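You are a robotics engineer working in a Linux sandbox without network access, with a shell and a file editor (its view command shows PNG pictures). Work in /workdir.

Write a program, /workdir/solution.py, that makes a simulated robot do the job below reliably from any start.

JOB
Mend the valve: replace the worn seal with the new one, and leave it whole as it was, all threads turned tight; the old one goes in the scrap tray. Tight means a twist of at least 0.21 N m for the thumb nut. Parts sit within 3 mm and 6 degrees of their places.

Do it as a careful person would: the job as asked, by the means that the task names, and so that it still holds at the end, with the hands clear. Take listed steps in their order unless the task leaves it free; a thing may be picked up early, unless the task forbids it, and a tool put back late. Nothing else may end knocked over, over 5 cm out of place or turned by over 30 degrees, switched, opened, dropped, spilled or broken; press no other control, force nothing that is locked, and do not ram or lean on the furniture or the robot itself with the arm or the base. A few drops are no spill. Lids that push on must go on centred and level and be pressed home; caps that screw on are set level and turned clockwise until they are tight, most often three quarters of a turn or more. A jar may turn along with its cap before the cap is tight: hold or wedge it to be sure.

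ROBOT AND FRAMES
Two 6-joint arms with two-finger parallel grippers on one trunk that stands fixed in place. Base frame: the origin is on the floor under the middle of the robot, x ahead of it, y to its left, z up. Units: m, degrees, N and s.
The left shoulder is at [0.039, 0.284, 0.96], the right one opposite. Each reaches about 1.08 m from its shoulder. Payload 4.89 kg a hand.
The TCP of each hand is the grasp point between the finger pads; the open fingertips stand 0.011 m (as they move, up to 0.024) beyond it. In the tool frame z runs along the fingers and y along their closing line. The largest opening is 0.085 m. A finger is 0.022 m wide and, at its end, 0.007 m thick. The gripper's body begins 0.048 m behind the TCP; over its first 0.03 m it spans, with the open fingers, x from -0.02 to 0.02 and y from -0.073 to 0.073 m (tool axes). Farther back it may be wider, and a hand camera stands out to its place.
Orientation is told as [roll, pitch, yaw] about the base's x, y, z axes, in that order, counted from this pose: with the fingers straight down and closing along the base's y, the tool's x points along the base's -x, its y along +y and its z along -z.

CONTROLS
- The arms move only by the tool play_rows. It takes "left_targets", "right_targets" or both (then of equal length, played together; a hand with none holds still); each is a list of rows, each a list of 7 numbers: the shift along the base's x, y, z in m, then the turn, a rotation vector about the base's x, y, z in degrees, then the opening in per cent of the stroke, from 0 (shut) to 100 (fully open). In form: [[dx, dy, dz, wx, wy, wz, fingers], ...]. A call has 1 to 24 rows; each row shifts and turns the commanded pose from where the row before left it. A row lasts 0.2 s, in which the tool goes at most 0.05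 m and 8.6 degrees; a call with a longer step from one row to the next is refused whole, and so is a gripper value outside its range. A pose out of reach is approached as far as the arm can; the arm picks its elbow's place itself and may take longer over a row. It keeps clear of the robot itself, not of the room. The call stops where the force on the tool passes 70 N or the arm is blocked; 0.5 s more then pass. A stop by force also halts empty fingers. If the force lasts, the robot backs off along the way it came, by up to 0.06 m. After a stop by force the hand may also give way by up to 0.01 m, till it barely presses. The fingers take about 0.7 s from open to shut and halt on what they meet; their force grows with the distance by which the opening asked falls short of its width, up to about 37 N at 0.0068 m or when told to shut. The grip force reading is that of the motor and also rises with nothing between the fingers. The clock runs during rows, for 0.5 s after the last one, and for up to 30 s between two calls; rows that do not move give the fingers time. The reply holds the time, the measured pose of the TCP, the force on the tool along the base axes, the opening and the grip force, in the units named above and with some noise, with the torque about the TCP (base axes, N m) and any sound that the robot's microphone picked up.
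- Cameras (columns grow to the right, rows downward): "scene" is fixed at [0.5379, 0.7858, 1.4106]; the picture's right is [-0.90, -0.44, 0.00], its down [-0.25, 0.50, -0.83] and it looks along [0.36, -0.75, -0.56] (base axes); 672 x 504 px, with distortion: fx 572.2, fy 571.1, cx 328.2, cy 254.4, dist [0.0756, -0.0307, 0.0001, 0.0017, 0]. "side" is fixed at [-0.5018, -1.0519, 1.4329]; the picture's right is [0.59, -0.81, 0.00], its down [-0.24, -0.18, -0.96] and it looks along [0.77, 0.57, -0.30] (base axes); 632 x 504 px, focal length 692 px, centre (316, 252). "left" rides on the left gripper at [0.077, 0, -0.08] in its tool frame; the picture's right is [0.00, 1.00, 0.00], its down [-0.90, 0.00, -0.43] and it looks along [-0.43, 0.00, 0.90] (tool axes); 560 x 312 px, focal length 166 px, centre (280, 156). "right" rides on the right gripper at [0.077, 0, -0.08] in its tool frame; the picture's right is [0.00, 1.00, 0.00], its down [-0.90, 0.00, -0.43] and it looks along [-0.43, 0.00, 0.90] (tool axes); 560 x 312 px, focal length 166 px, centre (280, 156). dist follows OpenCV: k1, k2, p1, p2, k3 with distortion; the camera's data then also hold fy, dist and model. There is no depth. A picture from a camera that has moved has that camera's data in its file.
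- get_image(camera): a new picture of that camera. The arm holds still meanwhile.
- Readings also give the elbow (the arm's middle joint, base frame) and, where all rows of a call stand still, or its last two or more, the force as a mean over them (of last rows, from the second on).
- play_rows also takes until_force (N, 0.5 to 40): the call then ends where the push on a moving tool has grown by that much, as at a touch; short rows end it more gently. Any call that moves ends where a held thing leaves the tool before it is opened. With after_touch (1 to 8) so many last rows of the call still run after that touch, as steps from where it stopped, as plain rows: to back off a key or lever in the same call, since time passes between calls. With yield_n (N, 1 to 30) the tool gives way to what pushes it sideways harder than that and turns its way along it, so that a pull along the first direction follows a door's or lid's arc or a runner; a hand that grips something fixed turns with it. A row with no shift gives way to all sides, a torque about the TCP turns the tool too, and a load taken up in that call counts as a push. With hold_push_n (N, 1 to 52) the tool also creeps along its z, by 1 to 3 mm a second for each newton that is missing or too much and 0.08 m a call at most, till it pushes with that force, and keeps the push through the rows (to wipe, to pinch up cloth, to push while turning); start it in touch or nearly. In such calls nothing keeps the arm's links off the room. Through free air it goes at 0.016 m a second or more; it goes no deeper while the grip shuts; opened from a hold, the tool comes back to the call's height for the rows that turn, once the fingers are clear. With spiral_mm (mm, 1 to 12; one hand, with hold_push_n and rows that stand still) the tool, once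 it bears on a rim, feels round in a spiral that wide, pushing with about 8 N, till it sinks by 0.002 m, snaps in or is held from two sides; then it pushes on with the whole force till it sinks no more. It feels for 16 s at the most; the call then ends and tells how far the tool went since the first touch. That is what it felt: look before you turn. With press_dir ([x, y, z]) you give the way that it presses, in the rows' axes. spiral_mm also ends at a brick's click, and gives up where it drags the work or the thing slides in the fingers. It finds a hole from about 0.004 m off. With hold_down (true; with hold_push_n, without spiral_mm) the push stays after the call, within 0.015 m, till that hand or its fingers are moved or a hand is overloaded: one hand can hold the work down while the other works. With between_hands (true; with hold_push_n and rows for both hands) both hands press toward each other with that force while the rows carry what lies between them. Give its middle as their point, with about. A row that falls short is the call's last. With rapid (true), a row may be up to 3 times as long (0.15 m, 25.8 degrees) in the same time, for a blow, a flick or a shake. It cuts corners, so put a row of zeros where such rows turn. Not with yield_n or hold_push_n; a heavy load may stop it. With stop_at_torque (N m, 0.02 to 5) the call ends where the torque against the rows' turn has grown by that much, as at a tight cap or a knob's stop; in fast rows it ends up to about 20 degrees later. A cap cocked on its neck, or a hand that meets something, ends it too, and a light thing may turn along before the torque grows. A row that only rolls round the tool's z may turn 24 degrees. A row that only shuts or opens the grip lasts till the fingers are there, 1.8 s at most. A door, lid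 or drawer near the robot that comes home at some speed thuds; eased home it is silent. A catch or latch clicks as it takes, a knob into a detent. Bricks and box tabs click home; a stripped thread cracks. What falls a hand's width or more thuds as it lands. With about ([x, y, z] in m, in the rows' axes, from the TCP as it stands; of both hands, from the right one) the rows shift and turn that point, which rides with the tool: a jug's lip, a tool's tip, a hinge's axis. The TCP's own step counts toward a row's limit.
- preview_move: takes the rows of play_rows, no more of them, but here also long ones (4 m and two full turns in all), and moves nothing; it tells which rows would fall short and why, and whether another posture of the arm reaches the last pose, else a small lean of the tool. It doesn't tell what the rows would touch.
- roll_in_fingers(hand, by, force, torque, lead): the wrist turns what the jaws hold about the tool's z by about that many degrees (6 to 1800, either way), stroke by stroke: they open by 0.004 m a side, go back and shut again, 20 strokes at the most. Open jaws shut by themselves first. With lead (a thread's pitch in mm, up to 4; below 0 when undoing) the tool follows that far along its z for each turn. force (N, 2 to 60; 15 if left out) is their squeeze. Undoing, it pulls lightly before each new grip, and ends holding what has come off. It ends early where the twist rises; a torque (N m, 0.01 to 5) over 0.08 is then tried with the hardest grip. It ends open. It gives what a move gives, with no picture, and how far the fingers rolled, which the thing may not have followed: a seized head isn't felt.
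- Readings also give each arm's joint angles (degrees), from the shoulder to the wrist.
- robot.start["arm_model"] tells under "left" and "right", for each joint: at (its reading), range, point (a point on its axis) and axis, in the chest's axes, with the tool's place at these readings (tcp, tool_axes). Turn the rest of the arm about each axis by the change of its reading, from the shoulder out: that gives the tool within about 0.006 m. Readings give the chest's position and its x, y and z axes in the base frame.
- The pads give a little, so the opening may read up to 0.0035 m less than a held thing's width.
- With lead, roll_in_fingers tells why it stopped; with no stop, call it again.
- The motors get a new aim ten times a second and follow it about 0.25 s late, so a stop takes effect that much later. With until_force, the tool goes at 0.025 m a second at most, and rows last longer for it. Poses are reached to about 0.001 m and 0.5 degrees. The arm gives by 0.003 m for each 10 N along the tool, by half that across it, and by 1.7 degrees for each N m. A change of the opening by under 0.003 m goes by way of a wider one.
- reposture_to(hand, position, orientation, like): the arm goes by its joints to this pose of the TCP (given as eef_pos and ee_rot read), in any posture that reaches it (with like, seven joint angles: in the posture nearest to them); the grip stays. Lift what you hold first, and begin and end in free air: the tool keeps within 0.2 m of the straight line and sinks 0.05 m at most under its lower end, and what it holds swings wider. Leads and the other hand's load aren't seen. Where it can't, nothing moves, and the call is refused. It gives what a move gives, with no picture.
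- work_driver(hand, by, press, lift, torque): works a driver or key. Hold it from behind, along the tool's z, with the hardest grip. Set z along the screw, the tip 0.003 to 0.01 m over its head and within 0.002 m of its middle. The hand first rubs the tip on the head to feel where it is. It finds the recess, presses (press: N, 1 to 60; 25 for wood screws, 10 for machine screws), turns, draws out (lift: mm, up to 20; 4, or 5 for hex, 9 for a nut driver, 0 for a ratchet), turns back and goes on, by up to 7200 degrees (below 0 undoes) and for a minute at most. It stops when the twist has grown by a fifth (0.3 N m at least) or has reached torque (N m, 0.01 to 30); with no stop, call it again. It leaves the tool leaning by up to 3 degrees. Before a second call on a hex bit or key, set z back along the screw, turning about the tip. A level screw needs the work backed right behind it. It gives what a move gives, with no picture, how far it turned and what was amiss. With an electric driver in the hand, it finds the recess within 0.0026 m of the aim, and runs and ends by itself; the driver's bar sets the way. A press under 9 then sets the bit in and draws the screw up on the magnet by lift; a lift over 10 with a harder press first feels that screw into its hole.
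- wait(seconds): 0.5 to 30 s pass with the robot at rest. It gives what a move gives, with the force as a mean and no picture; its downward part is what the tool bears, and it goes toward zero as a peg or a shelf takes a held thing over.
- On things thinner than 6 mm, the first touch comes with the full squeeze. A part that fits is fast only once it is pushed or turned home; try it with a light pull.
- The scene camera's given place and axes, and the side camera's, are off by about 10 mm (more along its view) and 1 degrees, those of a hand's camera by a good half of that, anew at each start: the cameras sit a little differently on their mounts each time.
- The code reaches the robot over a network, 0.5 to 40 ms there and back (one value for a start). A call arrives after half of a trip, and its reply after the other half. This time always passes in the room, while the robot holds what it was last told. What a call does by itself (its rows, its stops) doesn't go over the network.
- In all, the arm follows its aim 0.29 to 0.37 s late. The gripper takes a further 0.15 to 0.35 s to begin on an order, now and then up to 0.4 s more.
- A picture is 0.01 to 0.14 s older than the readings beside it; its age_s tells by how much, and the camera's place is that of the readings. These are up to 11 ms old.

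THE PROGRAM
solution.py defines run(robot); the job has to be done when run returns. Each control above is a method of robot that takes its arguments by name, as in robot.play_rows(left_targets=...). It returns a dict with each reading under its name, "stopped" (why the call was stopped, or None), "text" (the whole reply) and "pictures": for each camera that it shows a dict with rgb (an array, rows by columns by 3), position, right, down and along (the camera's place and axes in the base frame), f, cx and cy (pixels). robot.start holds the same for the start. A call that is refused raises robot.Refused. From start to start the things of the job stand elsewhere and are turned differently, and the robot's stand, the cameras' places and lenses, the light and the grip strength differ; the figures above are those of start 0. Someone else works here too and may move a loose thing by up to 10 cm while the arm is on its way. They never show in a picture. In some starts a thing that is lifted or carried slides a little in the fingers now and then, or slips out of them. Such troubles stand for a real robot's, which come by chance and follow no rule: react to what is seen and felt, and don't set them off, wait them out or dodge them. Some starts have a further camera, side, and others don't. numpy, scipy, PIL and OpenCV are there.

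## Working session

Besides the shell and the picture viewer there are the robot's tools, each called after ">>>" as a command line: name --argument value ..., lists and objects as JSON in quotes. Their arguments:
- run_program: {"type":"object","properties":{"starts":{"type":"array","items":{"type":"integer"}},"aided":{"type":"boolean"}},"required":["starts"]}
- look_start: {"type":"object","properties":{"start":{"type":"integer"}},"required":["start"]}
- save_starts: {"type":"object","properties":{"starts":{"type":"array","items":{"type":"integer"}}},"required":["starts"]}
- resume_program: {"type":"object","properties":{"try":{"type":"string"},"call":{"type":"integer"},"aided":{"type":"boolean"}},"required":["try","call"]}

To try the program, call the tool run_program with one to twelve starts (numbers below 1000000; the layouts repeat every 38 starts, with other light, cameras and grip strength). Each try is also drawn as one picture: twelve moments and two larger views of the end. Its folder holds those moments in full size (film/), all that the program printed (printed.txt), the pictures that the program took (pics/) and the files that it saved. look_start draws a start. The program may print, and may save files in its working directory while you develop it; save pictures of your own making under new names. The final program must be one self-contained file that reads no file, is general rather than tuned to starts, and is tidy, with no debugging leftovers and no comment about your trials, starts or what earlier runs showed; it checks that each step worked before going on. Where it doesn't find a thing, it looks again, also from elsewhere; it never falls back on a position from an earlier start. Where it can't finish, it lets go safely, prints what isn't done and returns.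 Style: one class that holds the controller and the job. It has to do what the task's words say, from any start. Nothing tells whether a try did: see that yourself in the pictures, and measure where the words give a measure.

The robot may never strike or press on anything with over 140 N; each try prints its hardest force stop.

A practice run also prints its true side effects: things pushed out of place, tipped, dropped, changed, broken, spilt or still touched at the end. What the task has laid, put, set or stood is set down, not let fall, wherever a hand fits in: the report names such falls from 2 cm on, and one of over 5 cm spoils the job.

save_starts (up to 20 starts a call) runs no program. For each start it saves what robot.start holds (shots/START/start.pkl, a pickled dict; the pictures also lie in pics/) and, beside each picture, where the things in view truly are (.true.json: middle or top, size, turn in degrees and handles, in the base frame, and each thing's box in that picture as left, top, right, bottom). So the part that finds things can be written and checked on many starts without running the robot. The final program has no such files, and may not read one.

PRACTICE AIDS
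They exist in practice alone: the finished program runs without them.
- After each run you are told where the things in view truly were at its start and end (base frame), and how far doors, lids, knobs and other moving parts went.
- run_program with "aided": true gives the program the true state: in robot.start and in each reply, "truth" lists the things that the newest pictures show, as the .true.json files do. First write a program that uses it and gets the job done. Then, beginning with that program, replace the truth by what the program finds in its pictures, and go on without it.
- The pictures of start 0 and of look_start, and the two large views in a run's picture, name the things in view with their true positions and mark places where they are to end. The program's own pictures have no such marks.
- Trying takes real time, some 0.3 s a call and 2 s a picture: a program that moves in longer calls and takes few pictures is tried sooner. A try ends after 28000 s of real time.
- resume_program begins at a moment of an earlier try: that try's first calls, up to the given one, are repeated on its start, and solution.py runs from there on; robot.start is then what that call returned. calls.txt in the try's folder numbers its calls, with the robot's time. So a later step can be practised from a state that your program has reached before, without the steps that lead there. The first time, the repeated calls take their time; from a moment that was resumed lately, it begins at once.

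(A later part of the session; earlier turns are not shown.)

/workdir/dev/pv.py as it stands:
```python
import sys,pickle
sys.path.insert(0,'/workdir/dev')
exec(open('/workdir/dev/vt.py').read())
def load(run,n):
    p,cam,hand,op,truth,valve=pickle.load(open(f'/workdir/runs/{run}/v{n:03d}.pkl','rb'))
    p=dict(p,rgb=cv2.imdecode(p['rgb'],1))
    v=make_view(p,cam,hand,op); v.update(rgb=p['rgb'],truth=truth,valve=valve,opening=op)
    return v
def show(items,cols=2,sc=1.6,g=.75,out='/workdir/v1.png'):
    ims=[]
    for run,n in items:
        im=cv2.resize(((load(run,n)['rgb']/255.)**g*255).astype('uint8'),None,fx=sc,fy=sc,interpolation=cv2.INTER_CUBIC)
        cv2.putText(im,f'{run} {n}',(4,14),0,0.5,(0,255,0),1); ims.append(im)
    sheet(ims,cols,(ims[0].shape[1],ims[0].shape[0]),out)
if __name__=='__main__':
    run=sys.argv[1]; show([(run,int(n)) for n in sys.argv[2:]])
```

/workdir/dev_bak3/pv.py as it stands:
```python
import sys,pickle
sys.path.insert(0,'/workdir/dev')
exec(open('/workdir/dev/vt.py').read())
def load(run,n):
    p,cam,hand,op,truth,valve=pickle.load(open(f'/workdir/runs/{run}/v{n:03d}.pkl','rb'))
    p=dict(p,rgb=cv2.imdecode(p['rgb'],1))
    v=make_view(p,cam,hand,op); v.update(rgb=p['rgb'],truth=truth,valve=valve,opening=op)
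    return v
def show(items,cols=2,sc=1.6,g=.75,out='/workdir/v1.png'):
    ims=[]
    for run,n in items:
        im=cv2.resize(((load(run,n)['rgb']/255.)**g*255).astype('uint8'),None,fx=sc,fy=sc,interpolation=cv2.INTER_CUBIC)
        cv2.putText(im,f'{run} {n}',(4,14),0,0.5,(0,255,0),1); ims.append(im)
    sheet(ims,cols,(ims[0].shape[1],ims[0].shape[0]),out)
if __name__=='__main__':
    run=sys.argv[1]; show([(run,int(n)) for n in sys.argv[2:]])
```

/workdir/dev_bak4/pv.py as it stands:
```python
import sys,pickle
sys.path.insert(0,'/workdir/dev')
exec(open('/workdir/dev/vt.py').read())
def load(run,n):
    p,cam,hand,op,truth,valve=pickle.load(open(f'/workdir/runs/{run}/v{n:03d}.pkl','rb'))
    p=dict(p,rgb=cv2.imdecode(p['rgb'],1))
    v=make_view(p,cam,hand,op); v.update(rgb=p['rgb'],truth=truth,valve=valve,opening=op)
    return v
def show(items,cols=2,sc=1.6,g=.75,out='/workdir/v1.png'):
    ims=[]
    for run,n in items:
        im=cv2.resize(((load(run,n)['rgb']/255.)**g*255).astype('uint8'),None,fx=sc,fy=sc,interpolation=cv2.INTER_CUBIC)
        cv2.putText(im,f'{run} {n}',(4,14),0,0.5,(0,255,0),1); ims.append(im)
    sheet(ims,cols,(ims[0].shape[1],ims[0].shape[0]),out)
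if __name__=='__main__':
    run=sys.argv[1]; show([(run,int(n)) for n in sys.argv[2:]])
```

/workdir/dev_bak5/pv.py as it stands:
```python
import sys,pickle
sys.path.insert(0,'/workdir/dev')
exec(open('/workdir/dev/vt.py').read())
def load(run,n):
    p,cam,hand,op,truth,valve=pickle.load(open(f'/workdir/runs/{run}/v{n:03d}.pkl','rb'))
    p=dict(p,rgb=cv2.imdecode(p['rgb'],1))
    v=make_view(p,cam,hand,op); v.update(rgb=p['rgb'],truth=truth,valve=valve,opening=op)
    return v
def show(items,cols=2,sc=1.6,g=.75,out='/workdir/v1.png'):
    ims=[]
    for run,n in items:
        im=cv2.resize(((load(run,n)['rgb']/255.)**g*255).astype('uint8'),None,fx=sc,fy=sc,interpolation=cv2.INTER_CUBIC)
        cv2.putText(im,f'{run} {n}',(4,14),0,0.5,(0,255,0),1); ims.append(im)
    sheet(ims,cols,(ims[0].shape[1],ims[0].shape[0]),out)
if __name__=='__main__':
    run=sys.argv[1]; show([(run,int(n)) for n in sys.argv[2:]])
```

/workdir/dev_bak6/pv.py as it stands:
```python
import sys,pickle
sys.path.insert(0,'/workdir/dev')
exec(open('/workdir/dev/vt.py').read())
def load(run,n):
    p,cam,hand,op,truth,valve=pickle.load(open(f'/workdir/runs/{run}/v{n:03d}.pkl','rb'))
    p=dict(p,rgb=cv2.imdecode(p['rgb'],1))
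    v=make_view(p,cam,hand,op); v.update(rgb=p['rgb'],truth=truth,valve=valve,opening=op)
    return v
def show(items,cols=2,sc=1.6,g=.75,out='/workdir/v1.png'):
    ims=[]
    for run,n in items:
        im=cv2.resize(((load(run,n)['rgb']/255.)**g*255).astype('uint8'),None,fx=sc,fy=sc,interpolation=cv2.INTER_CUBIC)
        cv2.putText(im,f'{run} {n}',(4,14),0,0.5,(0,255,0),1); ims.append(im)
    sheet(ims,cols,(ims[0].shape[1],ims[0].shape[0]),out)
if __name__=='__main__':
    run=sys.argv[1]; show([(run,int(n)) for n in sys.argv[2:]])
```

```bash
cd /workdir && for s in 21 8; do echo == $s; grep -E "note|PRINT|measure|OTHER|GOAL|NO |DROP|RESULT|recognise|LOOK" runs/019_start$s/log.txt | sed -n '/DROP/,$p' | cut -c1-200 | head -48; done
```

```text
== 21
   78.7  DROP handle tip [ -15.6 -284.6  -39.    54.4   21.9   40.4]
   88.5    LOOK 15
   88.5    recognise grey [-147.4  -85.1   52.9   64.4   85.    53.3] {1: (0.81, 0.85), 3: (0.63, 0.72), 0: (0.62, 0.77), 2: (0.62, 0.79)} n164 2.8s
   95.1     LOOK 16
   97.8     LOOK 17
   97.8     recognise grey None {0: (0.39, 0.86), 3: (0.38, 0.92), 1: (0.36, 0.92), 2: (0.33, 0.81)} n13 0.4s
  102.3     LOOK 18
  107.5     LOOK 19
  107.5     recognise grey [ -33.5 -277.8  -96.1    5.8   -9.4   66.4] {0: (0.56, 0.97), 1: (0.56, 0.95), 3: (0.53, 0.75), 2: (0.46, 0.69)} n13 0.5s
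  107.5     note handle   [ -33.5 -277.8  -96.1    5.8   -9.4   66.4] truth yaw 67 tilt 6 err [-0.   1.1  2.1] FREE
  107.5    plan handle  GOAL grasp [ -35.5 -282.   -70.5    5.8   -9.4   66.4] end [ 0.   0.  33.3  0.  -2.   0. ] hand [-0.9  0.  59.3  0.  -2.   0. ]
  116.0    LOOK 20
  116.0    recognise grey [ -33.6 -279.1  -95.9    6.1   -9.1   67.9] {0: (0.54, 0.96)} n1 0.0s
  116.0    note handle   [ -33.6 -279.1  -95.9    6.1   -9.1   67.9] truth yaw 67 tilt 6 err [-0.1 -0.3  2.3] FREE
  120.5    LOOK 21
  120.5    recognise grey [ -33.4 -279.1  -97.3    6.1   -8.8   67.4] {0: (0.51, 0.94)} n1 0.0s
  132.7     LOOK 22
  132.7    measure_hold handle held [  0.5   0.1 -27.1   0.1   1.6   0.1] [(0.65, -1), (0.64, -1), (0.63, 1.0), (0.63, -1), 20] truth yaw -0 tilt 2 err [-0.2  0.1 -1.8]
  143.4   LOOK 23
  143.4   recognise grey [-0.2 -0.  34.4 -0.2 -2.2  0.5] {0: (0.66, 0.99)} n1 0.0s
  143.4   note handle   [-0.1 -0.1 33.3  0.  -2.   0.4] truth yaw -0 tilt 2 err [ 0.2  0.4 -1.5] snap
  143.4  RESULT handle tip True
  143.4   plan handle  GOAL grasp [-1.  -0.1 59.3  0.  -2.   0.4] end [ -18.6 -280.   -98.5    0.    -6.3    0. ] hand [ -21.5 -280.   -72.7    0.    -6.3    0. ]
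  145.4   LOOK 24
  145.4   recognise grey [-0.5  0.8 33.8  0.  -1.9  0.8] {0: (0.69, 0.99)} n1 0.0s
  145.4   note handle   [-0.2  0.8 33.3  0.  -2.   0.8] truth yaw -0 tilt 2 err [ 0.1  1.3 -1.5] snap
  156.7  DROP handle near [  1.7 -50.   69.2   0.2  -2.2   0. ]
  162.2    LOOK 25
  162.2    recognise grey [  30.1 -259.9  -94.8   -0.8   -5.8  -70.4] {1: (0.72, 0.98), 2: (0.71, 0.97), 0: (0.69, 0.97), 3: (0.63, 0.92)} n164 2.7s
  169.1     LOOK 26
  174.3     LOOK 27
  174.3     recognise grey [  30.7 -263.8  -97.    -3.6   -6.4  -70.8] {0: (0.62, 0.98), 3: (0.58, 0.82), 2: (0.52, 0.96), 1: (0.48, 0.86)} n13 0.5s
  174.3     note handle   [  30.8 -263.9  -98.5   -3.9   -5.5  -70.8] truth yaw -71 tilt 6 err [-0.9 -0.1 -0.3] snap
  174.3    plan handle  GOAL grasp [  29.9 -261.2  -72.7   -3.9   -5.5  -70.8] end [ 0.   0.  33.3  0.  -2.   0. ] hand [-0.9  0.  59.3  0.  -2.   0. ]
  180.9    LOOK 28
  180.9    recognise grey [  30.7 -263.2  -96.8   -3.8   -5.4  -70.8] {0: (0.66, 0.98)} n1 0.0s
  180.9    note handle   [  31.  -264.1  -98.5   -3.9   -5.5  -70.7] truth yaw -71 tilt 6 err [-0.7 -0.3 -0.3] snap
  185.5    LOOK 29
  185.5    recognise grey [  31.1 -263.6  -97.7   -3.7   -5.2  -71.2] {0: (0.6, 0.96)} n1 0.0s
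  196.4     LOOK 30
  196.4    measure_hold handle held [  0.2   0.2 -26.4   0.1  -0.1   0.3] [(0.75, -1), (0.74, 1.0), 2] truth yaw -0 tilt 2 err [-0.3  0.4 -0.8]
  206.6   LOOK 31
  206.6   recognise grey [-0.1  0.9 34.7  0.  -2.   0.5] {0: (0.67, 0.99)} n1 0.0s
  206.6   note handle   [ 0.3  0.8 33.3  0.  -2.   0.4] truth yaw -0 tilt 2 err [-0.3  0.3 -1.5] snap
  206.6  RESULT handle near True
  206.6   plan handle  GOAL grasp [-0.6  0.8 59.3  0.  -2.   0.4] end [ -18.6 -280.   -98.5    0.    -6.3    0. ] hand [ -21.5 -280.   -72.7    0.    -6.3    0. ]
  208.5   LOOK 32
  208.5   recognise grey [-0.3  1.1 34.  -0.1 -2.   0.5] {0: (0.71, 0.99)} n1 0.0s
== 8
   73.7  DROP handle tip [   5.5 -319.5  -35.9  -49.5   -7.5   15.9]
   82.0    LOOK 15
   82.0    recognise grey [-150.1  -69.5    2.4   64.6   88.4   50.9] {1: (0.83, 0.98), 0: (0.62, 0.75), 2: (0.6, 1.0), 3: (0.59, 0.81)} n164 3.1s
   89.0     LOOK 16
   92.6     LOOK 17
   92.6     recognise grey [-182.5  -17.   -91.4  -65.2   58.8  -79.2] {2: (0.63, 1.0), 1: (0.56, 1.01), 0: (0.46, 0.9), 3: (0.41, 0.91)} n9 0.3s
   92.6     note handle   [-182.5  -17.   -91.4  -65.2   58.8  -79.2] truth yaw 3 tilt 6 err [-200.6  324.1    6.6] FREE
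   92.6    plan handle  OTHER grasp [-169.3   20.1  -70.8    3.6  -13.4  -90.5] end [ -20. -280.  -93.  -30.    0.    0.] hand [ -55.  -290.4  -67.7   60.     0.     0. ]
   98.7    LOOK 18
   98.7    recognise grey None {2: (0.44, 0.9)} n1 0.0s
  106.1     LOOK 19
  106.1     recognise grey [-171.8  174.6  -86.4   57.5  -83.4  -80. ] {1: (0.62, 1.0), 2: (0.56, 1.0), 3: (0.48, -0.01), 0: (0.42, 0.52)} n160 2.9s
  113.2      LOOK 20
  118.5      LOOK 21
  118.5      recognise grey None {2: (0.4, 1.0), 1: (0.34, 0.98), 0: (0.31, 0.97), 3: (0.28, 0.99)} n9 0.3s
  124.5      LOOK 22
  131.1      LOOK 23
  131.1      recognise grey None {1: (0.31, 1.0), 0: (0.26, 0.88), 3: (0.26, 0.99), 2: (0.25, 0.99)} n9 0.3s
  136.4     LOOK 24
  136.4     recognise grey None {0: (0.42, 0.56), 1: (0.42, 0.5), 3: (0.51, 0.05), 2: (0.49, 0.04)} n152 2.2s
  142.2     LOOK 25
  142.2     recognise grey [-167.2 -131.4  -89.1  -60.8  -80.9   80.3] {2: (0.58, 1.0), 1: (0.56, 0.97), 3: (0.49, 0.69), 0: (0.46, 0.69)} n152 2.8s
  149.6      LOOK 26
  154.9      LOOK 27
  154.9      recognise grey None {2: (0.36, 0.92), 1: (0.34, 1.0), 0: (0.27, 1.0), 3: (0.25, 1.0)} n9 0.3s
  160.7      LOOK 28
  166.0      LOOK 29
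  166.0      recognise grey None {2: (0.31, 0.99), 0: (0.27, 0.9), 3: (0.24, 0.98), 1: (0.23, 0.71)} n9 0.3s
  170.7     LOOK 30
  170.7     recognise grey [   5.7 -330.5  -89.7   83.2   -2.7   -4.3] {1: (0.66, 0.87), 0: (0.62, 0.85), 3: (0.6, 0.68), 2: (0.56, 0.9)} n160 2.9s
  178.3      LOOK 31
  183.6      LOOK 32
  183.6      recognise grey [  19.2 -341.1 -101.     1.5   -7.6    3. ] {0: (0.63, 0.99), 3: (0.61, 0.91), 2: (0.56, 0.62), 1: (0.51, 0.94)} n9 0.3s
  183.6      note handle   [  17.9 -341.6  -98.5    0.2   -6.3    3.4] truth yaw 3 tilt 6 err [-0.3 -0.5 -0.6] snap
  183.6    plan handle  GOAL grasp [  15.  -341.7  -72.7    0.2   -6.3    3.4] end [ 0.   0.  33.3  0.  -2.   0. ] hand [-0.9  0.  59.3  0.  -2.   0. ]
  190.4    LOOK 33
  190.4    recognise grey [  19.1 -341.5  -98.7    0.4   -6.2    3.8] {0: (0.63, 0.98)} n1 0.0s
  190.4    note handle   [  19.  -341.6  -98.5    0.2   -6.3    3.8] truth yaw 3 tilt 6 err [ 0.9 -0.5 -0.6] snap
  196.0    LOOK 34
  196.0    recognise grey [  17.6 -341.5  -98.5    0.2   -6.4    2.7] {0: (0.77, 0.97)} n1 0.0s
  205.4     LOOK 35
  205.4    measure_hold handle held [ -0.6  -0.1 -28.5  -0.1   0.7   0.2] [(0.71, 0.99), (0.68, 0.98), 2] truth yaw -0 tilt 2 err [ 0.9  0.5 -3.5]
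  214.8    play  3 {'hold_push_n': 6, 'press_dir': [0, 0, -1], 'spiral_mm': 3} r [ 1.4  0.3 59.8  0.1 -1.6 -0.1] F[0.0, -0.4, -0.6] T[0.02, 0.04, -0.02] op 28.0/39 STOP stopped in row 3 (right hand): 
  218.2   LOOK 36
  218.2   recognise grey [-0.2  0.5 32.2 -0.  -0.9  0.3] {0: (0.77, 1.0)} n1 0.0s
  218.2   note handle   [-0.   0.5 33.3  0.  -2.   0.3] truth yaw -0 tilt 2 err [-0.8  0.1 -1.7] snap
  218.2  RESULT handle tip True
  218.2   plan handle  GOAL grasp [-0.9  0.5 59.3  0.  -2.   0.3] end [ -18.6 -280.   -98.5    0.    -6.3    0. ] hand [ -21.5 -280.   -72.7    0.    -6.3    0. ]
```

```bash
cd /workdir && for s in 21; do echo == $s; grep -E "note|PRINT|measure|OTHER|GOAL|NO |DROP|RESULT|recognise|LOOK" runs/019_start$s/log.txt | awk '$1>212' | cut -c1-190 | head -30; done;  for s in 8; do echo == $s; grep -E "note|PRINT|measure|OTHER|GOAL|NO |DROP|RESULT|recognise" runs/019_start$s/log.txt | awk '$1>222' | cut -c1-190 | head -12; done
```

```text
== 21
  222.2  DROP handle tip [  -2.5 -279.6  -22.3   55.1    3.7    6.4]
  230.0    LOOK 33
  230.0    recognise grey [  11.6   68.3  -26.9  -26.8   -8.  -107.9] {2: (0.68, 0.94), 0: (0.61, 0.98), 3: (0.6, 0.98), 1: (0.59, 0.96)} n164 2.9s
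  237.3     LOOK 34
  241.7     LOOK 35
  241.7     recognise grey None {0: (0.19, 0.56), 1: (0.19, 0.56), 2: (0.13, 0.6), 3: (0.3, 0.4)} n85 3.0s
  251.4     LOOK 36
  256.6     LOOK 37
  256.6     recognise grey None {1: (0.35, 0.95), 0: (0.29, 0.94), 2: (0.28, 0.97), 3: (0.23, 0.95)} n9 0.4s
  260.2    LOOK 38
  260.2    recognise grey [  18.7 -333.1  -73.  -174.3   32.8    0.6] {3: (0.66, 0.96), 0: (0.61, 0.96), 1: (0.55, 0.97), 2: (0.52, 0.97)} n164 3.2s
  267.4     LOOK 39
  272.1     LOOK 40
  272.1     recognise grey [  20.3 -333.4  -75.  -176.5   32.7   -5.5] {3: (0.61, 0.9), 0: (0.59, 0.97), 1: (0.52, 0.97), 2: (0.48, 0.89)} n13 0.6s
  272.1     note handle   [  20.5 -333.6  -74.1  176.5  -33.6    2.3] truth centre [  -5.4 -323.4  -86.2] yaw 159 tilt 178 snap
  272.1    plan handle  OTHER grasp [ -12.2 -320.7  -70.1   -0.3   -1.5  -21.5] end [ -20.  -280.   -75.3 -120.    -0.    -0. ] hand [ -55.  -284.3  -72.8   60.     0.     0. ]
  275.7    LOOK 41
  275.7    recognise grey [  20.  -332.8  -74.2  176.5  -34.4    2.4] {3: (0.57, 0.96)} n1 0.0s
  275.7    note handle   [  19.9 -332.7  -74.1  176.4  -34.4    2.3] truth centre [  -5.4 -323.4  -86.2] yaw 159 tilt 178 snap
  280.2    LOOK 42
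  280.2    recognise grey [  18.6 -331.4  -72.2  176.9  -32.8    1.7] {3: (0.51, 0.94)} n1 0.0s
  301.0    LOOK 43
  301.0    recognise grey [-149.   -81.1   51.6   64.5   84.5   53.7] {1: (0.72, 0.84), 3: (0.63, 0.72), 0: (0.62, 0.77), 2: (0.62, 0.78)} n164 2.7s
  306.5     LOOK 44
  309.2     LOOK 45
  309.2     recognise grey None {1: (0.38, 1.01), 3: (0.38, 0.9), 2: (0.31, 0.91), 0: (0.24, 0.88)} n9 0.3s
  312.4     LOOK 46
  315.1     LOOK 47
  315.1     recognise grey None {1: (0.3, 0.53), 0: (0.27, 0.52), 3: (0.26, 0.6), 2: (0.28, 0.09)} n85 2.7s
  321.9    LOOK 48
== 8
  231.1  DROP handle near [  -4.1 -140.6   68.7   -0.4   -1.8   -0.1]
  237.0    recognise grey [-144.9   76.2   38.7   65.7   86.2   53. ] {1: (0.78, 0.94), 0: (0.6, 0.79), 2: (0.59, 0.87), 3: (0.59, 0.98)} n164 3.3s
  246.3     recognise grey [-181.8   26.7  -86.6   65.8   60.4   77.8] {2: (0.54, 1.0), 1: (0.51, 1.0), 3: (0.36, 0.98), 0: (0.34, 0.97)} n9 0.4s
  246.3     note handle   [-181.8   26.7  -86.6   65.8   60.4   77.8] truth centre [   8.7 -151.6  -86. ] yaw -22 tilt 178 FREE
  246.3    plan handle  OTHER grasp [-168.   -10.1  -65.8   -3.1  -11.4   90.5] end [ -20.  -280.   -93.    29.3    7.9   29.3] hand [ -55.5 -288.5  -67.7  -58.6  -15.7   27.2]
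  254.3    recognise grey None {1: (0.42, 0.91)} n1 0.0s
  261.5     recognise grey [-170.7  204.   -86.2   55.   -84.5  -79.8] {1: (0.61, 1.0), 2: (0.57, 1.0), 0: (0.38, 0.88), 3: (0.35, 1.0)} n160 2.9s
  273.9      recognise grey None {1: (0.34, 0.58), 2: (0.34, 0.99), 0: (0.3, 0.96), 3: (0.26, 0.97)} n9 0.4s
  285.3      recognise grey None {1: (0.3, 1.0), 2: (0.28, 1.0), 3: (0.28, 0.99), 0: (0.25, 0.91)} n9 0.3s
  289.0     recognise grey [ -22.9 -109.8  -83.2  -20.4 -108.3  109.7] {2: (0.53, 0.83), 0: (0.48, 0.52), 1: (0.47, 0.55), 3: (0.53, 0.42)} n156 2.3s
  301.3      recognise grey [ -17.5 -141.4  -73.9  -34.5 -176.    -0.5] {3: (0.61, 0.86), 0: (0.59, 0.97), 2: (0.55, 0.85), 1: (0.5, 0.84)} n61 2.1s
  301.3      note handle   [ -17.3 -141.6  -74.1  -34.5 -175.2   -0.5] truth centre [   8.7 -151.6  -86. ] yaw -22 tilt 178 snap
```

```bash
cd /workdir && python - <<'EOF'
exec(open('/workdir/dev/pv.py').read().split("if __name__")[0])
show([('019_start8',15),('019_start8',16),('019_start8',48),('019_start21',42),('019_start21',60),('019_start21',61)],cols=2,sc=1.35)
EOF
grep -E "note|PRINT|measure|OTHER|GOAL|NO |DROP|RESULT|recognise|LOOK" runs/019_start21/log.txt | awk '$1>321' | cut -c1-190 | head -34;  grep -E "PRINT|NO |LOOK" runs/019_start8/log.txt | awk '$1>289' | cut -c1-150 | head -12
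```

```text
  321.9    LOOK 48
  321.9    recognise grey [ -21.2 -259.1  -72.5  179.2    1.     2.2] {0: (0.63, 0.99), 2: (0.62, 0.97), 1: (0.61, 0.95), 3: (0.6, 0.99)} n160 3.0s
  328.8     LOOK 49
  333.6     LOOK 50
  333.6     recognise grey [ -21.  -260.4  -71.4 -177.6    0.3   -5.1] {3: (0.58, 0.93), 0: (0.57, 0.97), 1: (0.5, 0.96), 2: (0.46, 0.88)} n9 0.3s
  333.6     note handle   [ -20.5 -260.   -74.1  180.    -0.9    2.4] truth centre [ -46.9 -259.1  -86.2] yaw 179 tilt 178 snap
  333.6    plan handle  OTHER grasp [ -55.6 -259.6  -70.1   -0.    -1.5   -0.5] end [ -20.  -280.   -75.3 -120.    -0.    -0. ] hand [ -55.  -284.3  -72.8   60.     0.     0. ]
  339.7    LOOK 51
  339.7    recognise grey [ -20.5 -260.1  -74.1  180.     0.1    2.4] {3: (0.54, 0.97)} n1 0.0s
  339.7    note handle   [ -20.8 -260.1  -74.1 -180.    -0.2   -2.4] truth centre [ -46.9 -259.1  -86.2] yaw 179 tilt 178 snap
  345.9    LOOK 52
  345.9    recognise grey [ -19.1 -259.2  -74.8  179.9   -1.4    2.6] {3: (0.63, 0.98)} n1 0.0s
  366.1    LOOK 53
  366.1    recognise grey [-148.4  -80.7   52.1   64.2   84.9   53.4] {1: (0.77, 0.85), 2: (0.63, 0.8), 3: (0.63, 0.73), 0: (0.62, 0.76)} n164 2.7s
  371.6     LOOK 54
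  374.3     LOOK 55
  374.3     recognise grey None {1: (0.4, 1.01), 3: (0.4, 0.94), 0: (0.37, 0.9), 2: (0.36, 0.91)} n9 0.3s
  378.3     LOOK 56
  382.7     LOOK 57
  382.7     recognise grey None {3: (0.29, 0.57), 0: (0.25, 0.51), 2: (0.2, 0.66), 1: (0.31, 0.39)} n85 2.8s
  391.5    LOOK 58
  391.5    recognise grey [ 252.3 -166.4  -81.3    4.2 -136.8  110.8] {2: (0.63, 1.0), 3: (0.53, 0.97), 0: (0.51, 0.98), 1: (0.49, 0.92)} n164 3.0s
  398.3     LOOK 59
  402.7     LOOK 60
  402.7     recognise grey None {2: (0.41, 0.64), 1: (0.4, 0.77), 0: (0.38, 0.83), 3: (0.34, 0.77)} n13 0.5s
  408.1     LOOK 61
  413.2     LOOK 62
  413.2     recognise grey [ -18.  -277.9 -100.6   -0.    -4.4    2.1] {0: (0.56, 0.96), 2: (0.55, 0.83), 3: (0.49, 0.89), 1: (0.45, 0.65)} n13 0.6s
  413.2     note handle   [ -17.8 -277.7  -98.5    0.1   -6.3    2.3] truth centre [ -47.1 -281.1  -86.2] yaw -87 tilt 90 snap
  413.2    plan handle  GOAL grasp [ -20.6 -277.8  -72.7    0.1   -6.3    2.3] end [ 0.   0.  33.3  0.  -2.   0. ] hand [-0.9  0.  59.3  0.  -2.   0. ]
  420.0    LOOK 63
  420.0    recognise grey [ -16.8 -279.4  -98.3    0.2   -6.4    1.4] {0: (0.52, 0.97)} n1 0.0s
  420.0    note handle   [ -16.5 -279.7  -98.5    0.1   -6.3    1.1] truth centre [ -47.1 -281.1  -86.2] yaw -87 tilt 90 snap
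  424.6    LOOK 64
  296.2      LOOK 48
  301.3      LOOK 49
  301.3  PRINT Trouble: the right hand does not get at the handle.
  310.6  PRINT Trouble: the left hand does not get at the handle.
  310.6  PRINT Trouble: the right hand does not get at the handle.
  310.6  PRINT Trouble: the left hand does not get at the handle.
  310.6  PRINT Trouble: the right hand does not get at the handle.
  310.6  PRINT Trouble: the left hand does not get at the handle.
  310.6  PRINT time 310.6 pictures 49
```

View /workdir/v1.png

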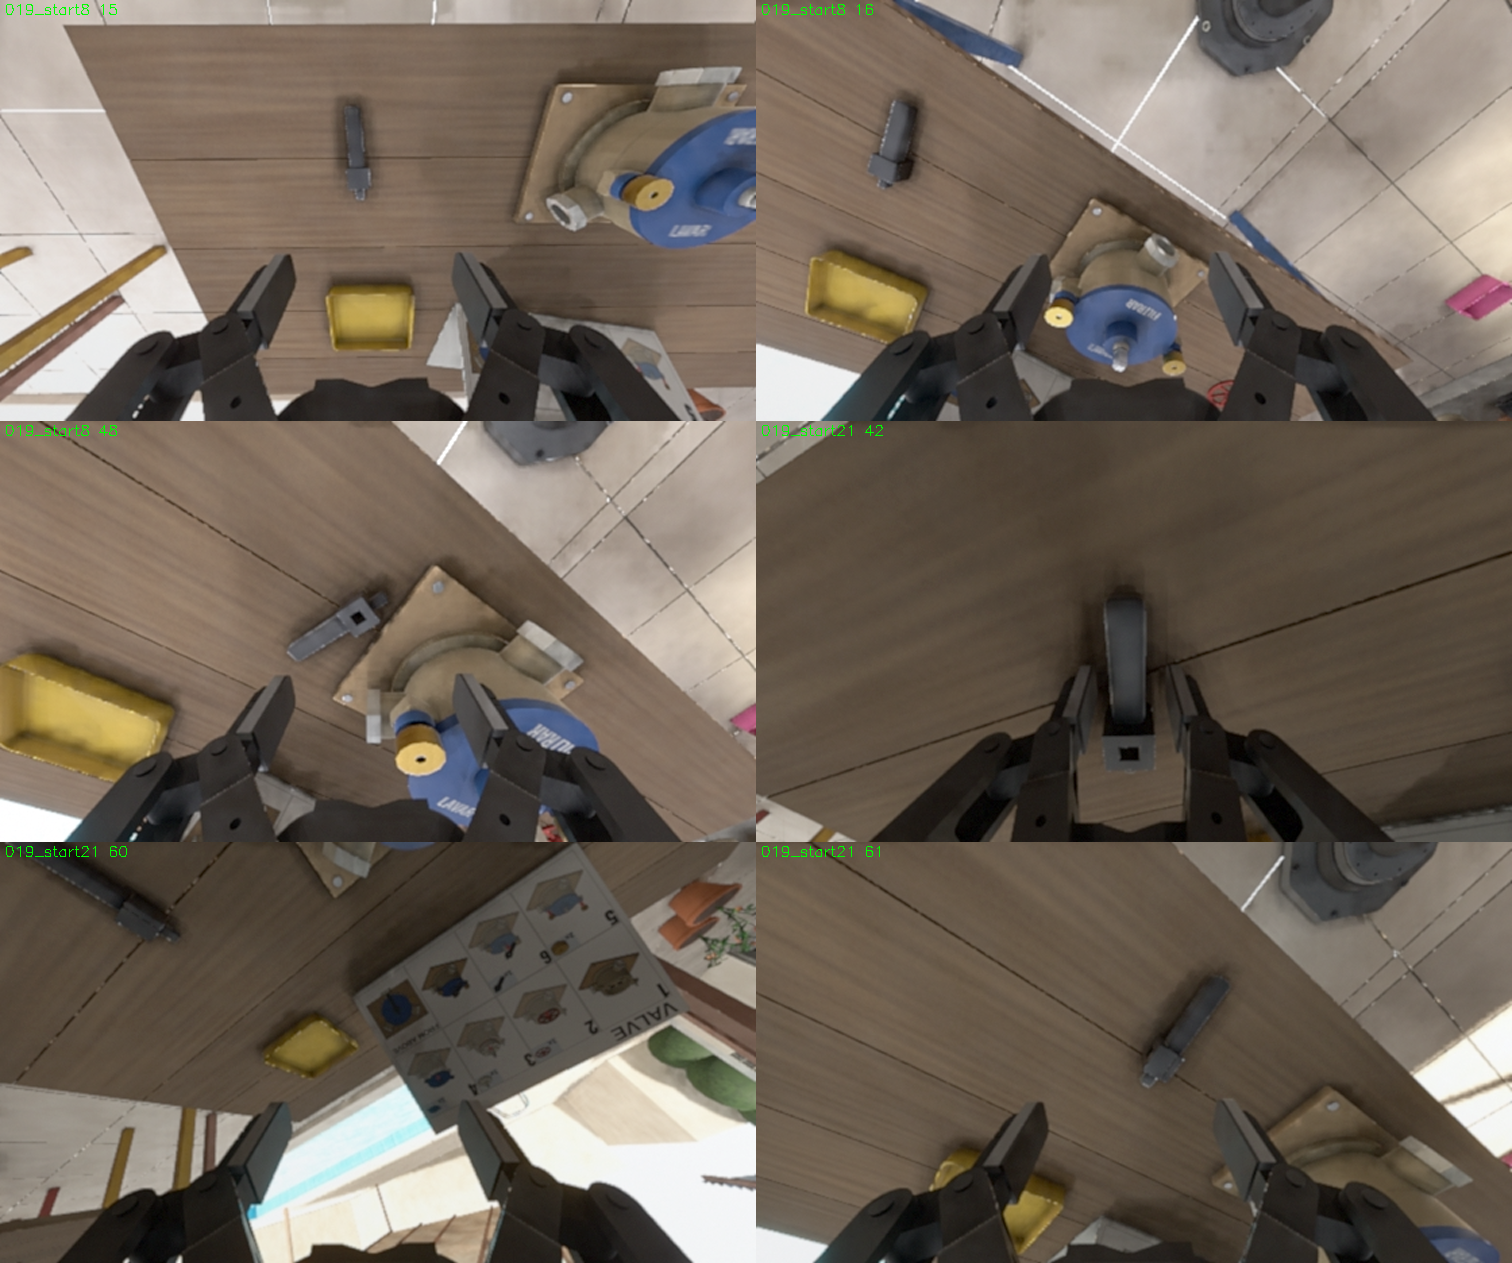

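```bash
cd /workdir && echo == 9; grep -E "note|PRINT|OTHER|GOAL|DROP|RESULT" runs/019_start9/log.txt | awk '$1>150' | cut -c1-185 | sed -n '/RESULT/,$p' | awk '/DROP/{n++} {a[n]=a[n]"\n"$0} END{print a[n]}' | head -24; grep -E "DROP|RESULT" runs/019_start9/log.txt | cut -c1-100;  echo == 18; grep -E "note|PRINT|OTHER|GOAL|DROP|RESULT" runs/019_start18/log.txt | awk '/DROP/{n++} {a[n]=a[n]"\n"$0} END{print a[n]}' | cut -c1-185 | head -12; grep -B12 -m1 "PRINT Trouble" runs/019_start18/log.txt | sed 's/T\[[^]]*\]//' | cut -c1-170
```

```text
== 9

  614.6  DROP right nut tip [  11.7 -281.7  -27.    55.2   32.4 -109.3]
  636.3    note right nut   [ -35.7 -278.6  -83.    -0.5  180.     0. ] truth centre [ -35.3 -278.8  -90.9] yaw 20 tilt 180 snap
  636.3   plan right nut  OTHER grasp [ -44.7 -278.6  -73.4    0.1  -35.     0.3] end [  40.  -220.   -85.6  -69.3  -69.3  -69.3] hand [  40.  -229.6  -76.6   42.9   42.9  -82.4]
  659.2     note right nut   [ -35.6 -278.6  -83.     0.   180.    -0. ] truth centre [ -35.3 -278.8  -90.9] yaw 20 tilt 180 snap
  659.2   plan right nut  OTHER grasp [ -44.6 -278.6  -73.4   -0.   -35.    -0. ] end [  40.  -220.   -85.6  -69.3  -69.3  -69.3] hand [  40.  -229.6  -76.6   42.9   42.9  -82.4]
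  682.5     note right nut   [ -35.5 -278.7  -83.    -2.1  180.     0. ] truth centre [ -35.3 -278.8  -90.9] yaw 20 tilt 180 snap
  682.5   plan right nut  OTHER grasp [ -44.5 -278.9  -73.4    0.4  -35.     1.3] end [  40.  -220.   -85.6  -69.3  -69.3  -69.3] hand [  40.  -229.6  -76.6   42.9   42.9  -82.4]
  705.9     note right nut   [ -35.7 -278.5  -83.     0.4  180.    -0. ] truth centre [ -35.3 -278.8  -90.9] yaw 20 tilt 180 snap
  705.9   plan right nut  OTHER grasp [ -44.8 -278.4  -73.4   -0.1  -35.    -0.2] end [  40.  -220.   -85.6  -69.3  -69.3  -69.3] hand [  40.  -229.6  -76.6   42.9   42.9  -82.4]
  729.3     note right nut   [ -35.5 -278.5  -83.     0.3  180.    -0. ] truth centre [ -35.3 -278.8  -90.9] yaw 20 tilt 180 snap
  729.3   plan right nut  OTHER grasp [ -44.6 -278.4  -73.4   -0.1  -35.    -0.2] end [  40.  -220.   -85.6  -69.3  -69.3  -69.3] hand [  40.  -229.6  -76.6   42.9   42.9  -82.4]
  753.1     note right nut   [ -35.5 -278.8  -83.     0.   180.    -0. ] truth centre [ -35.3 -278.8  -90.9] yaw 20 tilt 180 snap
  753.1   plan right nut  OTHER grasp [ -44.5 -278.8  -73.4   -0.   -35.    -0. ] end [  40.  -220.   -85.6  -69.3  -69.3  -69.3] hand [  40.  -229.6  -76.6   42.9   42.9  -82.4]
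  775.9     note right nut   [ -35.7 -278.5  -83.    -2.8  180.     0. ] truth centre [ -35.3 -278.8  -90.9] yaw 20 tilt 180 snap
  775.9  PRINT Trouble: the right nut does not stay in its place.
  775.9   plan right nut  OTHER grasp [ -44.7 -278.8  -73.4    0.6  -35.     1.8] end [  40.  -220.   -85.6  -69.3  -69.3  -69.3] hand [  40.  -229.6  -76.6   42.9   42.9  -82.4]
  799.0     note right nut   [ -35.6 -278.4  -83.    -0.   180.     0. ] truth centre [ -35.3 -278.8  -90.9] yaw 20 tilt 180 snap
  799.0   plan right nut  OTHER grasp [ -44.7 -278.4  -73.4    0.   -35.     0. ] end [  40.  -220.   -85.6  -69.3  -69.3  -69.3] hand [  40.  -229.6  -76.6   42.9   42.9  -82.4]
  822.2     note right nut   [ -35.6 -278.7  -83.    -3.2  180.     0. ] truth centre [ -35.3 -278.8  -90.9] yaw 20 tilt 180 snap
  822.2   plan right nut  OTHER grasp [ -44.7 -279.   -73.4    0.6  -35.     2. ] end [  40.  -220.   -85.6  -69.3  -69.3  -69.3] hand [  40.  -229.6  -76.6   42.9   42.9  -82.4]
  845.5     note right nut   [ -35.5 -278.6  -83.     1.2  180.    -0. ] truth centre [ -35.3 -278.8  -90.9] yaw 20 tilt 180 snap
  845.5   plan right nut  OTHER grasp [ -44.5 -278.5  -73.4   -0.2  -35.    -0.7] end [  40.  -220.   -85.6  -69.3  -69.3  -69.3] hand [  40.  -229.6  -76.6   42.9   42.9  -82.4]
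  868.7     note right nut   [ -35.6 -278.4  -83.    -0.2  180.     0. ] truth centre [ -35.3 -278.8  -90.9] yaw 20 tilt 180 snap
  228.8  DROP right nut tip [  -7.  -279.   -40.2   33.7   48.3  -64.3]
  483.2  RESULT right nut tip True
  507.8  DROP right nut near [  -2.8 -139.6   40.9   -0.2    0.    -0.1]
  584.1  RESULT right nut near True
  614.6  DROP right nut tip [  11.7 -281.7  -27.    55.2   32.4 -109.3]
 1472.3  RESULT right nut tip False
== 18

  329.4  DROP right nut near [  -2.6 -141.8   38.5    0.     0.1   -0.2]
  346.8    note right nut   [  -0.2   79.8   32.1    1.2 -179.6   -1.8] truth yaw 0 tilt 0 err [-0.  -0.1 23. ] FREE
  346.8   plan right nut  OTHER grasp [ -7.9  75.   41.7  10.6 -34.1  29.4] end [  40.  -220.   -85.6  -80.9  -46.7  -46.7] hand [  40.  -229.6  -76.6   42.9   42.9  -82.4]
  354.4   note right nut   [  -0.5   79.6   32.1    1.2 -179.6   -1.7] truth yaw 0 tilt 0 err [-0.4 -0.3 23.1] FREE
  365.3  PRINT Trouble: the right hand was stopped (stopped in row 2 (right hand): the held thing left the tool; the commanded pose is now the measured one).
  381.7    note right nut   [ -0.6  79.9  32.3   2.  177.4   0.6] truth yaw 7 tilt 0 err [-0.4  0.  23.3] FREE
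  381.7   plan right nut  OTHER grasp [ -8.9  75.5  41.6   8.5 -36.8  28. ] end [  40.  -220.   -85.6  -80.9  -46.7  -46.7] hand [  40.  -229.6  -76.6   42.9   42.9  -82.4]
  389.7   note right nut   [ -0.5  80.   32.5   1.7 177.6   0.7] truth yaw 7 tilt 0 err [-0.4  0.  23.5] FREE
  398.4  PRINT Trouble: the right nut did not come away with the hand.
  399.5  PRINT Trouble: the right hand was stopped (stopped in row 2 (right hand): the held thing left the tool; the commanded pose is now the measured one).
  414.9    note right nut   [ -1.   81.   31.   -0.2 175.   -5.5] truth yaw 7 tilt 0 err [-0.9  1.1 22. ] FREE
  354.4   recognise yellow [  -0.5   79.6   32.1    1.2 -179.6   -1.7] {2: (0.68, 0.84)} n1 0.0s
  354.4   note right nut   [  -0.5   79.6   32.1    1.2 -179.6   -1.7] truth yaw 0 tilt 0 err [-0.4 -0.3 23.1] FREE
  357.2   play  10 {'until_force': 8} r [-21.   67.2  64.5  10.5 -34.1  29.7] F[-0.4, 0.3, -0.3]  op 48.2/0  
  359.1   play  6 {'until_force': 6} r [ -8.   73.9  42.   10.5 -34.1  29.7] F[0.3, 0.0, 0.1]  op 48.2/0  
  359.9   play  1  r [ -7.6  75.5  41.   10.8 -34.1  29. ] F[-0.1, -0.4, -0.1]  op 48.2/0  
  360.8   play  1  r [ -8.6  74.8  41.9  10.5 -34.1  29.7] F[-0.3, 0.3, 0.2]  op 48.2/0  
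  360.8   LOOK 34
  360.8   recognise yellow [   0.7   80.6   31.8    1.2 -179.6   -1.6] {2: (0.53, 0.93)} n1 0.0s
  363.0   play  1  r [ -8.7  74.3  41.9  10.7 -34.1  29.6] F[-0.8, -0.7, 0.0]  op 26.9/46  
  364.1   play  2 {'until_force': 20} r [ -8.4  74.6  42.2  10.1 -33.2  29.6] F[-4.0, -0.2, -18.8]  op 26.9/46  
  364.1  > set_down right nut 
  365.3   play  2  r [ -6.9  74.9  98.   10.1 -34.4  29.3] F[-0.9, 0.4, -0.7]  op 0.2/34 STOP stopped in row 2 (right hand): the held thing left the tool; the commanded p
  365.3  PRINT Trouble: the right hand was stopped (stopped in row 2 (right hand): the held thing left the tool; the commanded pose is now the measured one).
```

```bash
cd /workdir && grep -E "recognise|LOOK" runs/019_start9/log.txt | awk '$1>630 && $1<662' | cut -c1-170; grep -E "note|PRINT|OTHER|GOAL|DROP|RESULT" runs/019_start9/log.txt | awk '$1>228 && $1<484' | cut -c1-175; echo == 1;  grep -E "note|PRINT|OTHER|DROP|RESULT" runs/019_start1/log.txt | sed 's/ \+/ /g' | cut -c1-150 | awk '$1>700' | head -50
```

```text
  631.2    LOOK 63
  636.3    LOOK 64
  636.3    recognise yellow [ -36.1 -278.7  -82.3   -0.5  177.7    1. ] {2: (0.77, 0.83), 0: (0.68, 0.95), 1: (0.6, 0.93)} n43 1.1s
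  644.7   LOOK 65
  644.7   recognise yellow None {2: (0.54, 0.18)} n1 0.0s
  649.3    LOOK 66
  649.3    recognise yellow [ -36.8 -278.5  -82.2   -0.   178.3   -2.4] {2: (0.86, 0.92), 0: (0.76, 0.94), 1: (0.7, 1.0)} n84 1.2s
  654.1     LOOK 67
  659.2     LOOK 68
  659.2     recognise yellow [ -36.1 -278.5  -82.1   -0.   178.1   -1.5] {2: (0.78, 0.85), 0: (0.68, 0.96), 1: (0.62, 0.99)} n43 1.1s
  228.8  DROP right nut tip [  -7.  -279.   -40.2   33.7   48.3  -64.3]
  249.9    note right nut   [   3.4 -252.4  -83.     0.2  180.    -0. ] truth centre [   2.7 -252.8  -90.9] yaw 212 tilt 180 snap
  249.9   plan right nut  OTHER grasp [   0.5 -257.5  -73.    13.   -22.7   58.9] end [  40.  -220.   -85.6  -80.8   80.8 -110.4] hand [  31.4 -215.   -79.8  -82.3   22.1  129
  260.4   note right nut   [   3.6 -251.6  -83.     0.2  180.    -0. ] truth centre [   2.7 -252.8  -90.9] yaw 212 tilt 180 snap
  279.8  PRINT Trouble: something is in the way of the right nut.
  308.4    note right nut   [  50.2 -198.6  -85.9  103.6  -31.5  111.6] truth centre [  57.7 -203.8  -85.9] yaw -33 tilt 90 FREE
  308.4   plan right nut  OTHER grasp [  59.  -204.5  -74.    -5.4    1.5  146.2] end [  51.5 -220.   -86.5    0.   -90.     0. ] hand [  40.  -220.   -75.5    0.     0.     0
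  319.7   note right nut   [  50.6 -199.2  -86.3  105.6  -29.   113.5] truth centre [  57.7 -203.8  -85.9] yaw -33 tilt 90 FREE
  356.6    note right nut   [  56.9 -220.   -85.1   -1.1 -104.9   -0.9] truth centre [  44.7 -219.8  -85.9] yaw 181 tilt 90 FREE
  356.6   plan right nut  OTHER grasp [  49.3 -219.9  -73.3    0.1    5.1   -1.2] end [  45.8 -210.   -86.5   46.7  -80.9   46.7] hand [  43.6 -213.8  -73.1  -10.5   18.1   59
  364.3   note right nut   [  57.  -218.8  -85.1   -0.7 -105.    -0.6] truth centre [  44.7 -219.8  -85.9] yaw 181 tilt 90 FREE
  402.8    note right nut   [  42.7 -216.1  -86.5   43.9  -82.    43.9] truth centre [  37.7 -222.8  -85.9] yaw 240 tilt 90 snap
  402.8   plan right nut  OTHER grasp [  29.7 -235.7  -73.4   17.2  -32.1   54.5] end [  40. -220. -100.    0.    0.  -90.] hand [  40.  -233.1  -76.5   42.9   42.9  -82.4]
  412.4   note right nut   [  43.4 -214.6  -86.5   44.4  -81.8   44.4] truth centre [  37.7 -222.8  -85.9] yaw 240 tilt 90 snap
  455.9    note right nut   [  39.6 -221.3 -100.     0.     0.     0.1] truth yaw 22 tilt 0 err [-0.1 -0.5 -1.1] snap
  455.9   plan right nut  GOAL grasp [  39.6 -221.3  -73.     0.     0.     0. ] end [  0.  -80.   15.2   0.    0.    0. ] hand [  0.  -80.   42.2   0.    0.    0. ]
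  463.0   note right nut   [  39.8 -220.9 -100.     0.     0.    -0. ] truth yaw 22 tilt 0 err [ 0.1 -0.2 -1.1] snap
  483.2  note right nut   [ -0.6 -80.1  14.9  -0.1   0.3  -0.1] truth yaw 22 tilt 0 err [-0.3 -0.3 -1.2] FREE
  483.2  RESULT right nut tip True
  483.2   plan right nut  GOAL grasp [ -0.5 -80.   41.9  -0.1   0.3  -0. ] end [  40. -220. -100.    0.    0.    0.] hand [  40. -220.  -73.    0.    0.    0.]
== 1
 722.7 note handle [ 3.2 0.9 33.3 -0. -2. -0.3] truth yaw 0 tilt 2 err [ 2.2 -0.4 -1. ] snap
 722.7 PRINT Trouble: the handle is not where it should be.
 725.5 note handle [ 1.2 1.1 33.3 -0. -2. -0. ] truth yaw 0 tilt 2 err [ 0.2 -0.2 -1. ] snap
 746.5 note handle [-1.1 0.4 33.3 0. -2. 0. ] truth yaw 0 tilt 2 err [-2.1 0.1 -1. ] snap
 746.5 RESULT handle near True
 747.5 note handle [-0. 0.7 33.3 0. -2. 0.3] truth yaw 0 tilt 2 err [-1. 0.4 -1. ] snap
 760.6 DROP handle tip [ -7.9 -320.7 -35.9 -46.7 10.3 -24. ]
 780.9 note handle [ -85. -401.8 -98.5 -3.7 -5.5 -67.8] truth centre [ -98.4 -374.2 -86.7] yaw 203 tilt 90 snap
 787.6 note handle [ -86. -401.4 -98.5 -3.8 -5.5 -68.6] truth centre [ -98.4 -374.2 -86.7] yaw 203 tilt 90 snap
 798.5 PRINT Trouble: the handle lies on its side.
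 815.7 note handle [ -98.5 -403.9 -85.3 -80.4 51.1 -57. ] truth centre [ -96.4 -373.2 -86.7] yaw 200 tilt 90 snap
 815.7 plan handle OTHER grasp [ -95.8 -363.9 -66.4 -2.6 -3.8 -69.1] end [ -20. -280. -93. -30. 0. 0.] hand [ -55. -290.4 -67.7 60. 0. 0. ]
 822.5 note handle [ -99.2 -403.8 -85.3 -80.4 51.1 -56.9] truth centre [ -96.4 -373.2 -86.7] yaw 200 tilt 90 snap
 862.5 note handle [ -20.7 -276.1 -98.5 0. -6.3 0.7] truth yaw 0 tilt 6 err [-0.6 0.8 0.2] snap
 869.3 note handle [ -20.5 -276.9 -98.5 0. -6.3 0.3] truth yaw 0 tilt 6 err [-0.4 -0. 0.2] snap
 908.4 note handle [ 1.1 -0.9 33.3 0. -2. 0.2] truth yaw 0 tilt 2 err [ 0.1 -0.1 -1. ] snap
 908.4 RESULT handle tip True
 909.4 note handle [ 1. -1.1 33.3 0. -2. 0.1] truth yaw 0 tilt 2 err [-0. -0.4 -1. ] snap
 921.4 DROP handle near [ 1.1 -67. 68.7 0. -2. 0.1]
 935.6 note handle [-198.6 -58. 27.4 -54.4 68. -63.3] truth centre [-563.5 -103.1 -826.7] yaw 86 tilt 178 FREE
 935.6 plan handle OTHER grasp [-186.2 -28.6 58.3 16.4 3.2 -88.7] end [ -20. -280. -93. -30. 0. 0.] hand [ -55. -290.4 -67.7 60. 0. 0. ]
 1091.6 note handle [-182.5 22.6 -76.8 56.4 67.4 65.4] truth centre [-563.5 -103.1 -826.7] yaw 86 tilt 178 FREE
 1091.6 plan handle OTHER grasp [-169.6 -8.1 -47.4 -14.1 1.3 89.2] end [ -20. -280. -93. 29.3 7.9 29.3] hand [ -55.5 -288.5 -67.7 -58.6 -15.7 27.2]
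 1104.0 note handle [-183.8 23.6 -75.9 56.3 67.2 65.6] truth centre [-563.5 -103.1 -826.7] yaw 86 tilt 178 FREE
 1112.4 PRINT Trouble: the fingers did not close on the handle.
 1112.4 plan handle OTHER grasp [-171.1 -7.2 -46.5 -14.2 1.1 89.2] end [ -20. -280. -93. 29.3 7.9 29.3] hand [ -55.5 -288.5 -67.7 -58.6 -15.7 27.2]
 1113.5 note handle [-185.2 23.4 -75.7 56.2 67.3 65.6] truth centre [-563.5 -103.1 -826.7] yaw 86 tilt 178 FREE
 1118.8 PRINT Trouble: the handle is no longer between the fingers.
 1118.8 plan handle OTHER grasp [-172.4 -7.3 -46.3 -14.2 1.1 89.3] end [ -20. -280. -93. 29.3 7.9 29.3] hand [ -55.5 -288.5 -67.7 -58.6 -15.7 27.2]
 1196.1 note handle [-171.7 -48.2 -72.8 -72.9 -79.4 60.8] truth centre [-563.5 -103.1 -826.7] yaw 86 tilt 178 FREE
 1196.1 plan handle OTHER grasp [-191.5 -84.9 -57.5 -4.4 -11.9 90.2] end [ -20. -280. -93. -30. 0. 0.] hand [ -55. -290.4 -67.7 60. 0. 0. ]
 1379.0 note handle [-161.6 -175.4 -101.7 5.6 -8.5 -90.5] truth centre [-563.5 -103.1 -826.7] yaw 86 tilt 178 FREE
 1379.0 plan handle OTHER grasp [-167.1 -139.2 -65. 5.6 -8.5 -90.5] end [ -18.6 -280. -98.5 0. -6.3 0. ] hand [ -57.6 -280. -64.3 0. -6.3 0. ]
 1385.1 note handle [-161.9 -174.6 -101.9 5.9 -8.7 -89.7] truth centre [-563.5 -103.1 -826.7] yaw 86 tilt 178 FREE
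 1390.5 PRINT Trouble: the handle is no longer between the fingers.
 1390.5 plan handle OTHER grasp [-168.1 -138.4 -65.1 5.9 -8.7 -89.7] end [ -18.6 -280. -98.5 0. -6.3 0. ] hand [ -57.6 -280. -64.3 0. -6.3 0. ]
 1391.8 note handle [-163.6 -174.8 -101.8 5.9 -8.8 -90.1] truth centre [-563.5 -103.1 -826.7] yaw 86 tilt 178 FREE
 1397.2 PRINT Trouble: the handle is no longer between the fingers.
 1397.2 plan handle OTHER grasp [-169.5 -138.5 -65.1 5.9 -8.8 -90.1] end [ -18.6 -280. -98.5 0. -6.3 0. ] hand [ -57.6 -280. -64.3 0. -6.3 0. ]
 1398.4 note handle [-163.8 -175. -101.6 5.9 -8.8 -90.1] truth centre [-563.5 -103.1 -826.7] yaw 86 tilt 178 FREE
 1403.0 PRINT Trouble: the handle is no longer between the fingers.
 1403.0 plan handle OTHER grasp [-169.7 -138.8 -64.9 5.9 -8.8 -90.1] end [ -18.6 -280. -98.5 0. -6.3 0. ] hand [ -57.6 -280. -64.3 0. -6.3 0. ]
 1432.2 note handle [-179.6 19.8 -72.7 56.9 70.6 62.8] truth centre [-563.5 -103.1 -826.7] yaw 86 tilt 178 FREE
 1432.2 plan handle OTHER grasp [-165.3 -9.9 -42.9 -13.3 5.3 89.4] end [ -20. -280. -93. 29.3 7.9 29.3] hand [ -55.5 -288.5 -67.7 -58.6 -15.7 27.2]
 1444.1 note handle [-181.5 19.7 -73.2 56.9 70.4 62.8] truth centre [-563.5 -103.1 -826.7] yaw 86 tilt 178 FREE
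 1451.4 PRINT Trouble: the fingers did not close on the handle.
 1451.4 RESULT handle near False
 1451.4 PRINT time 1451.4 pictures 212
```

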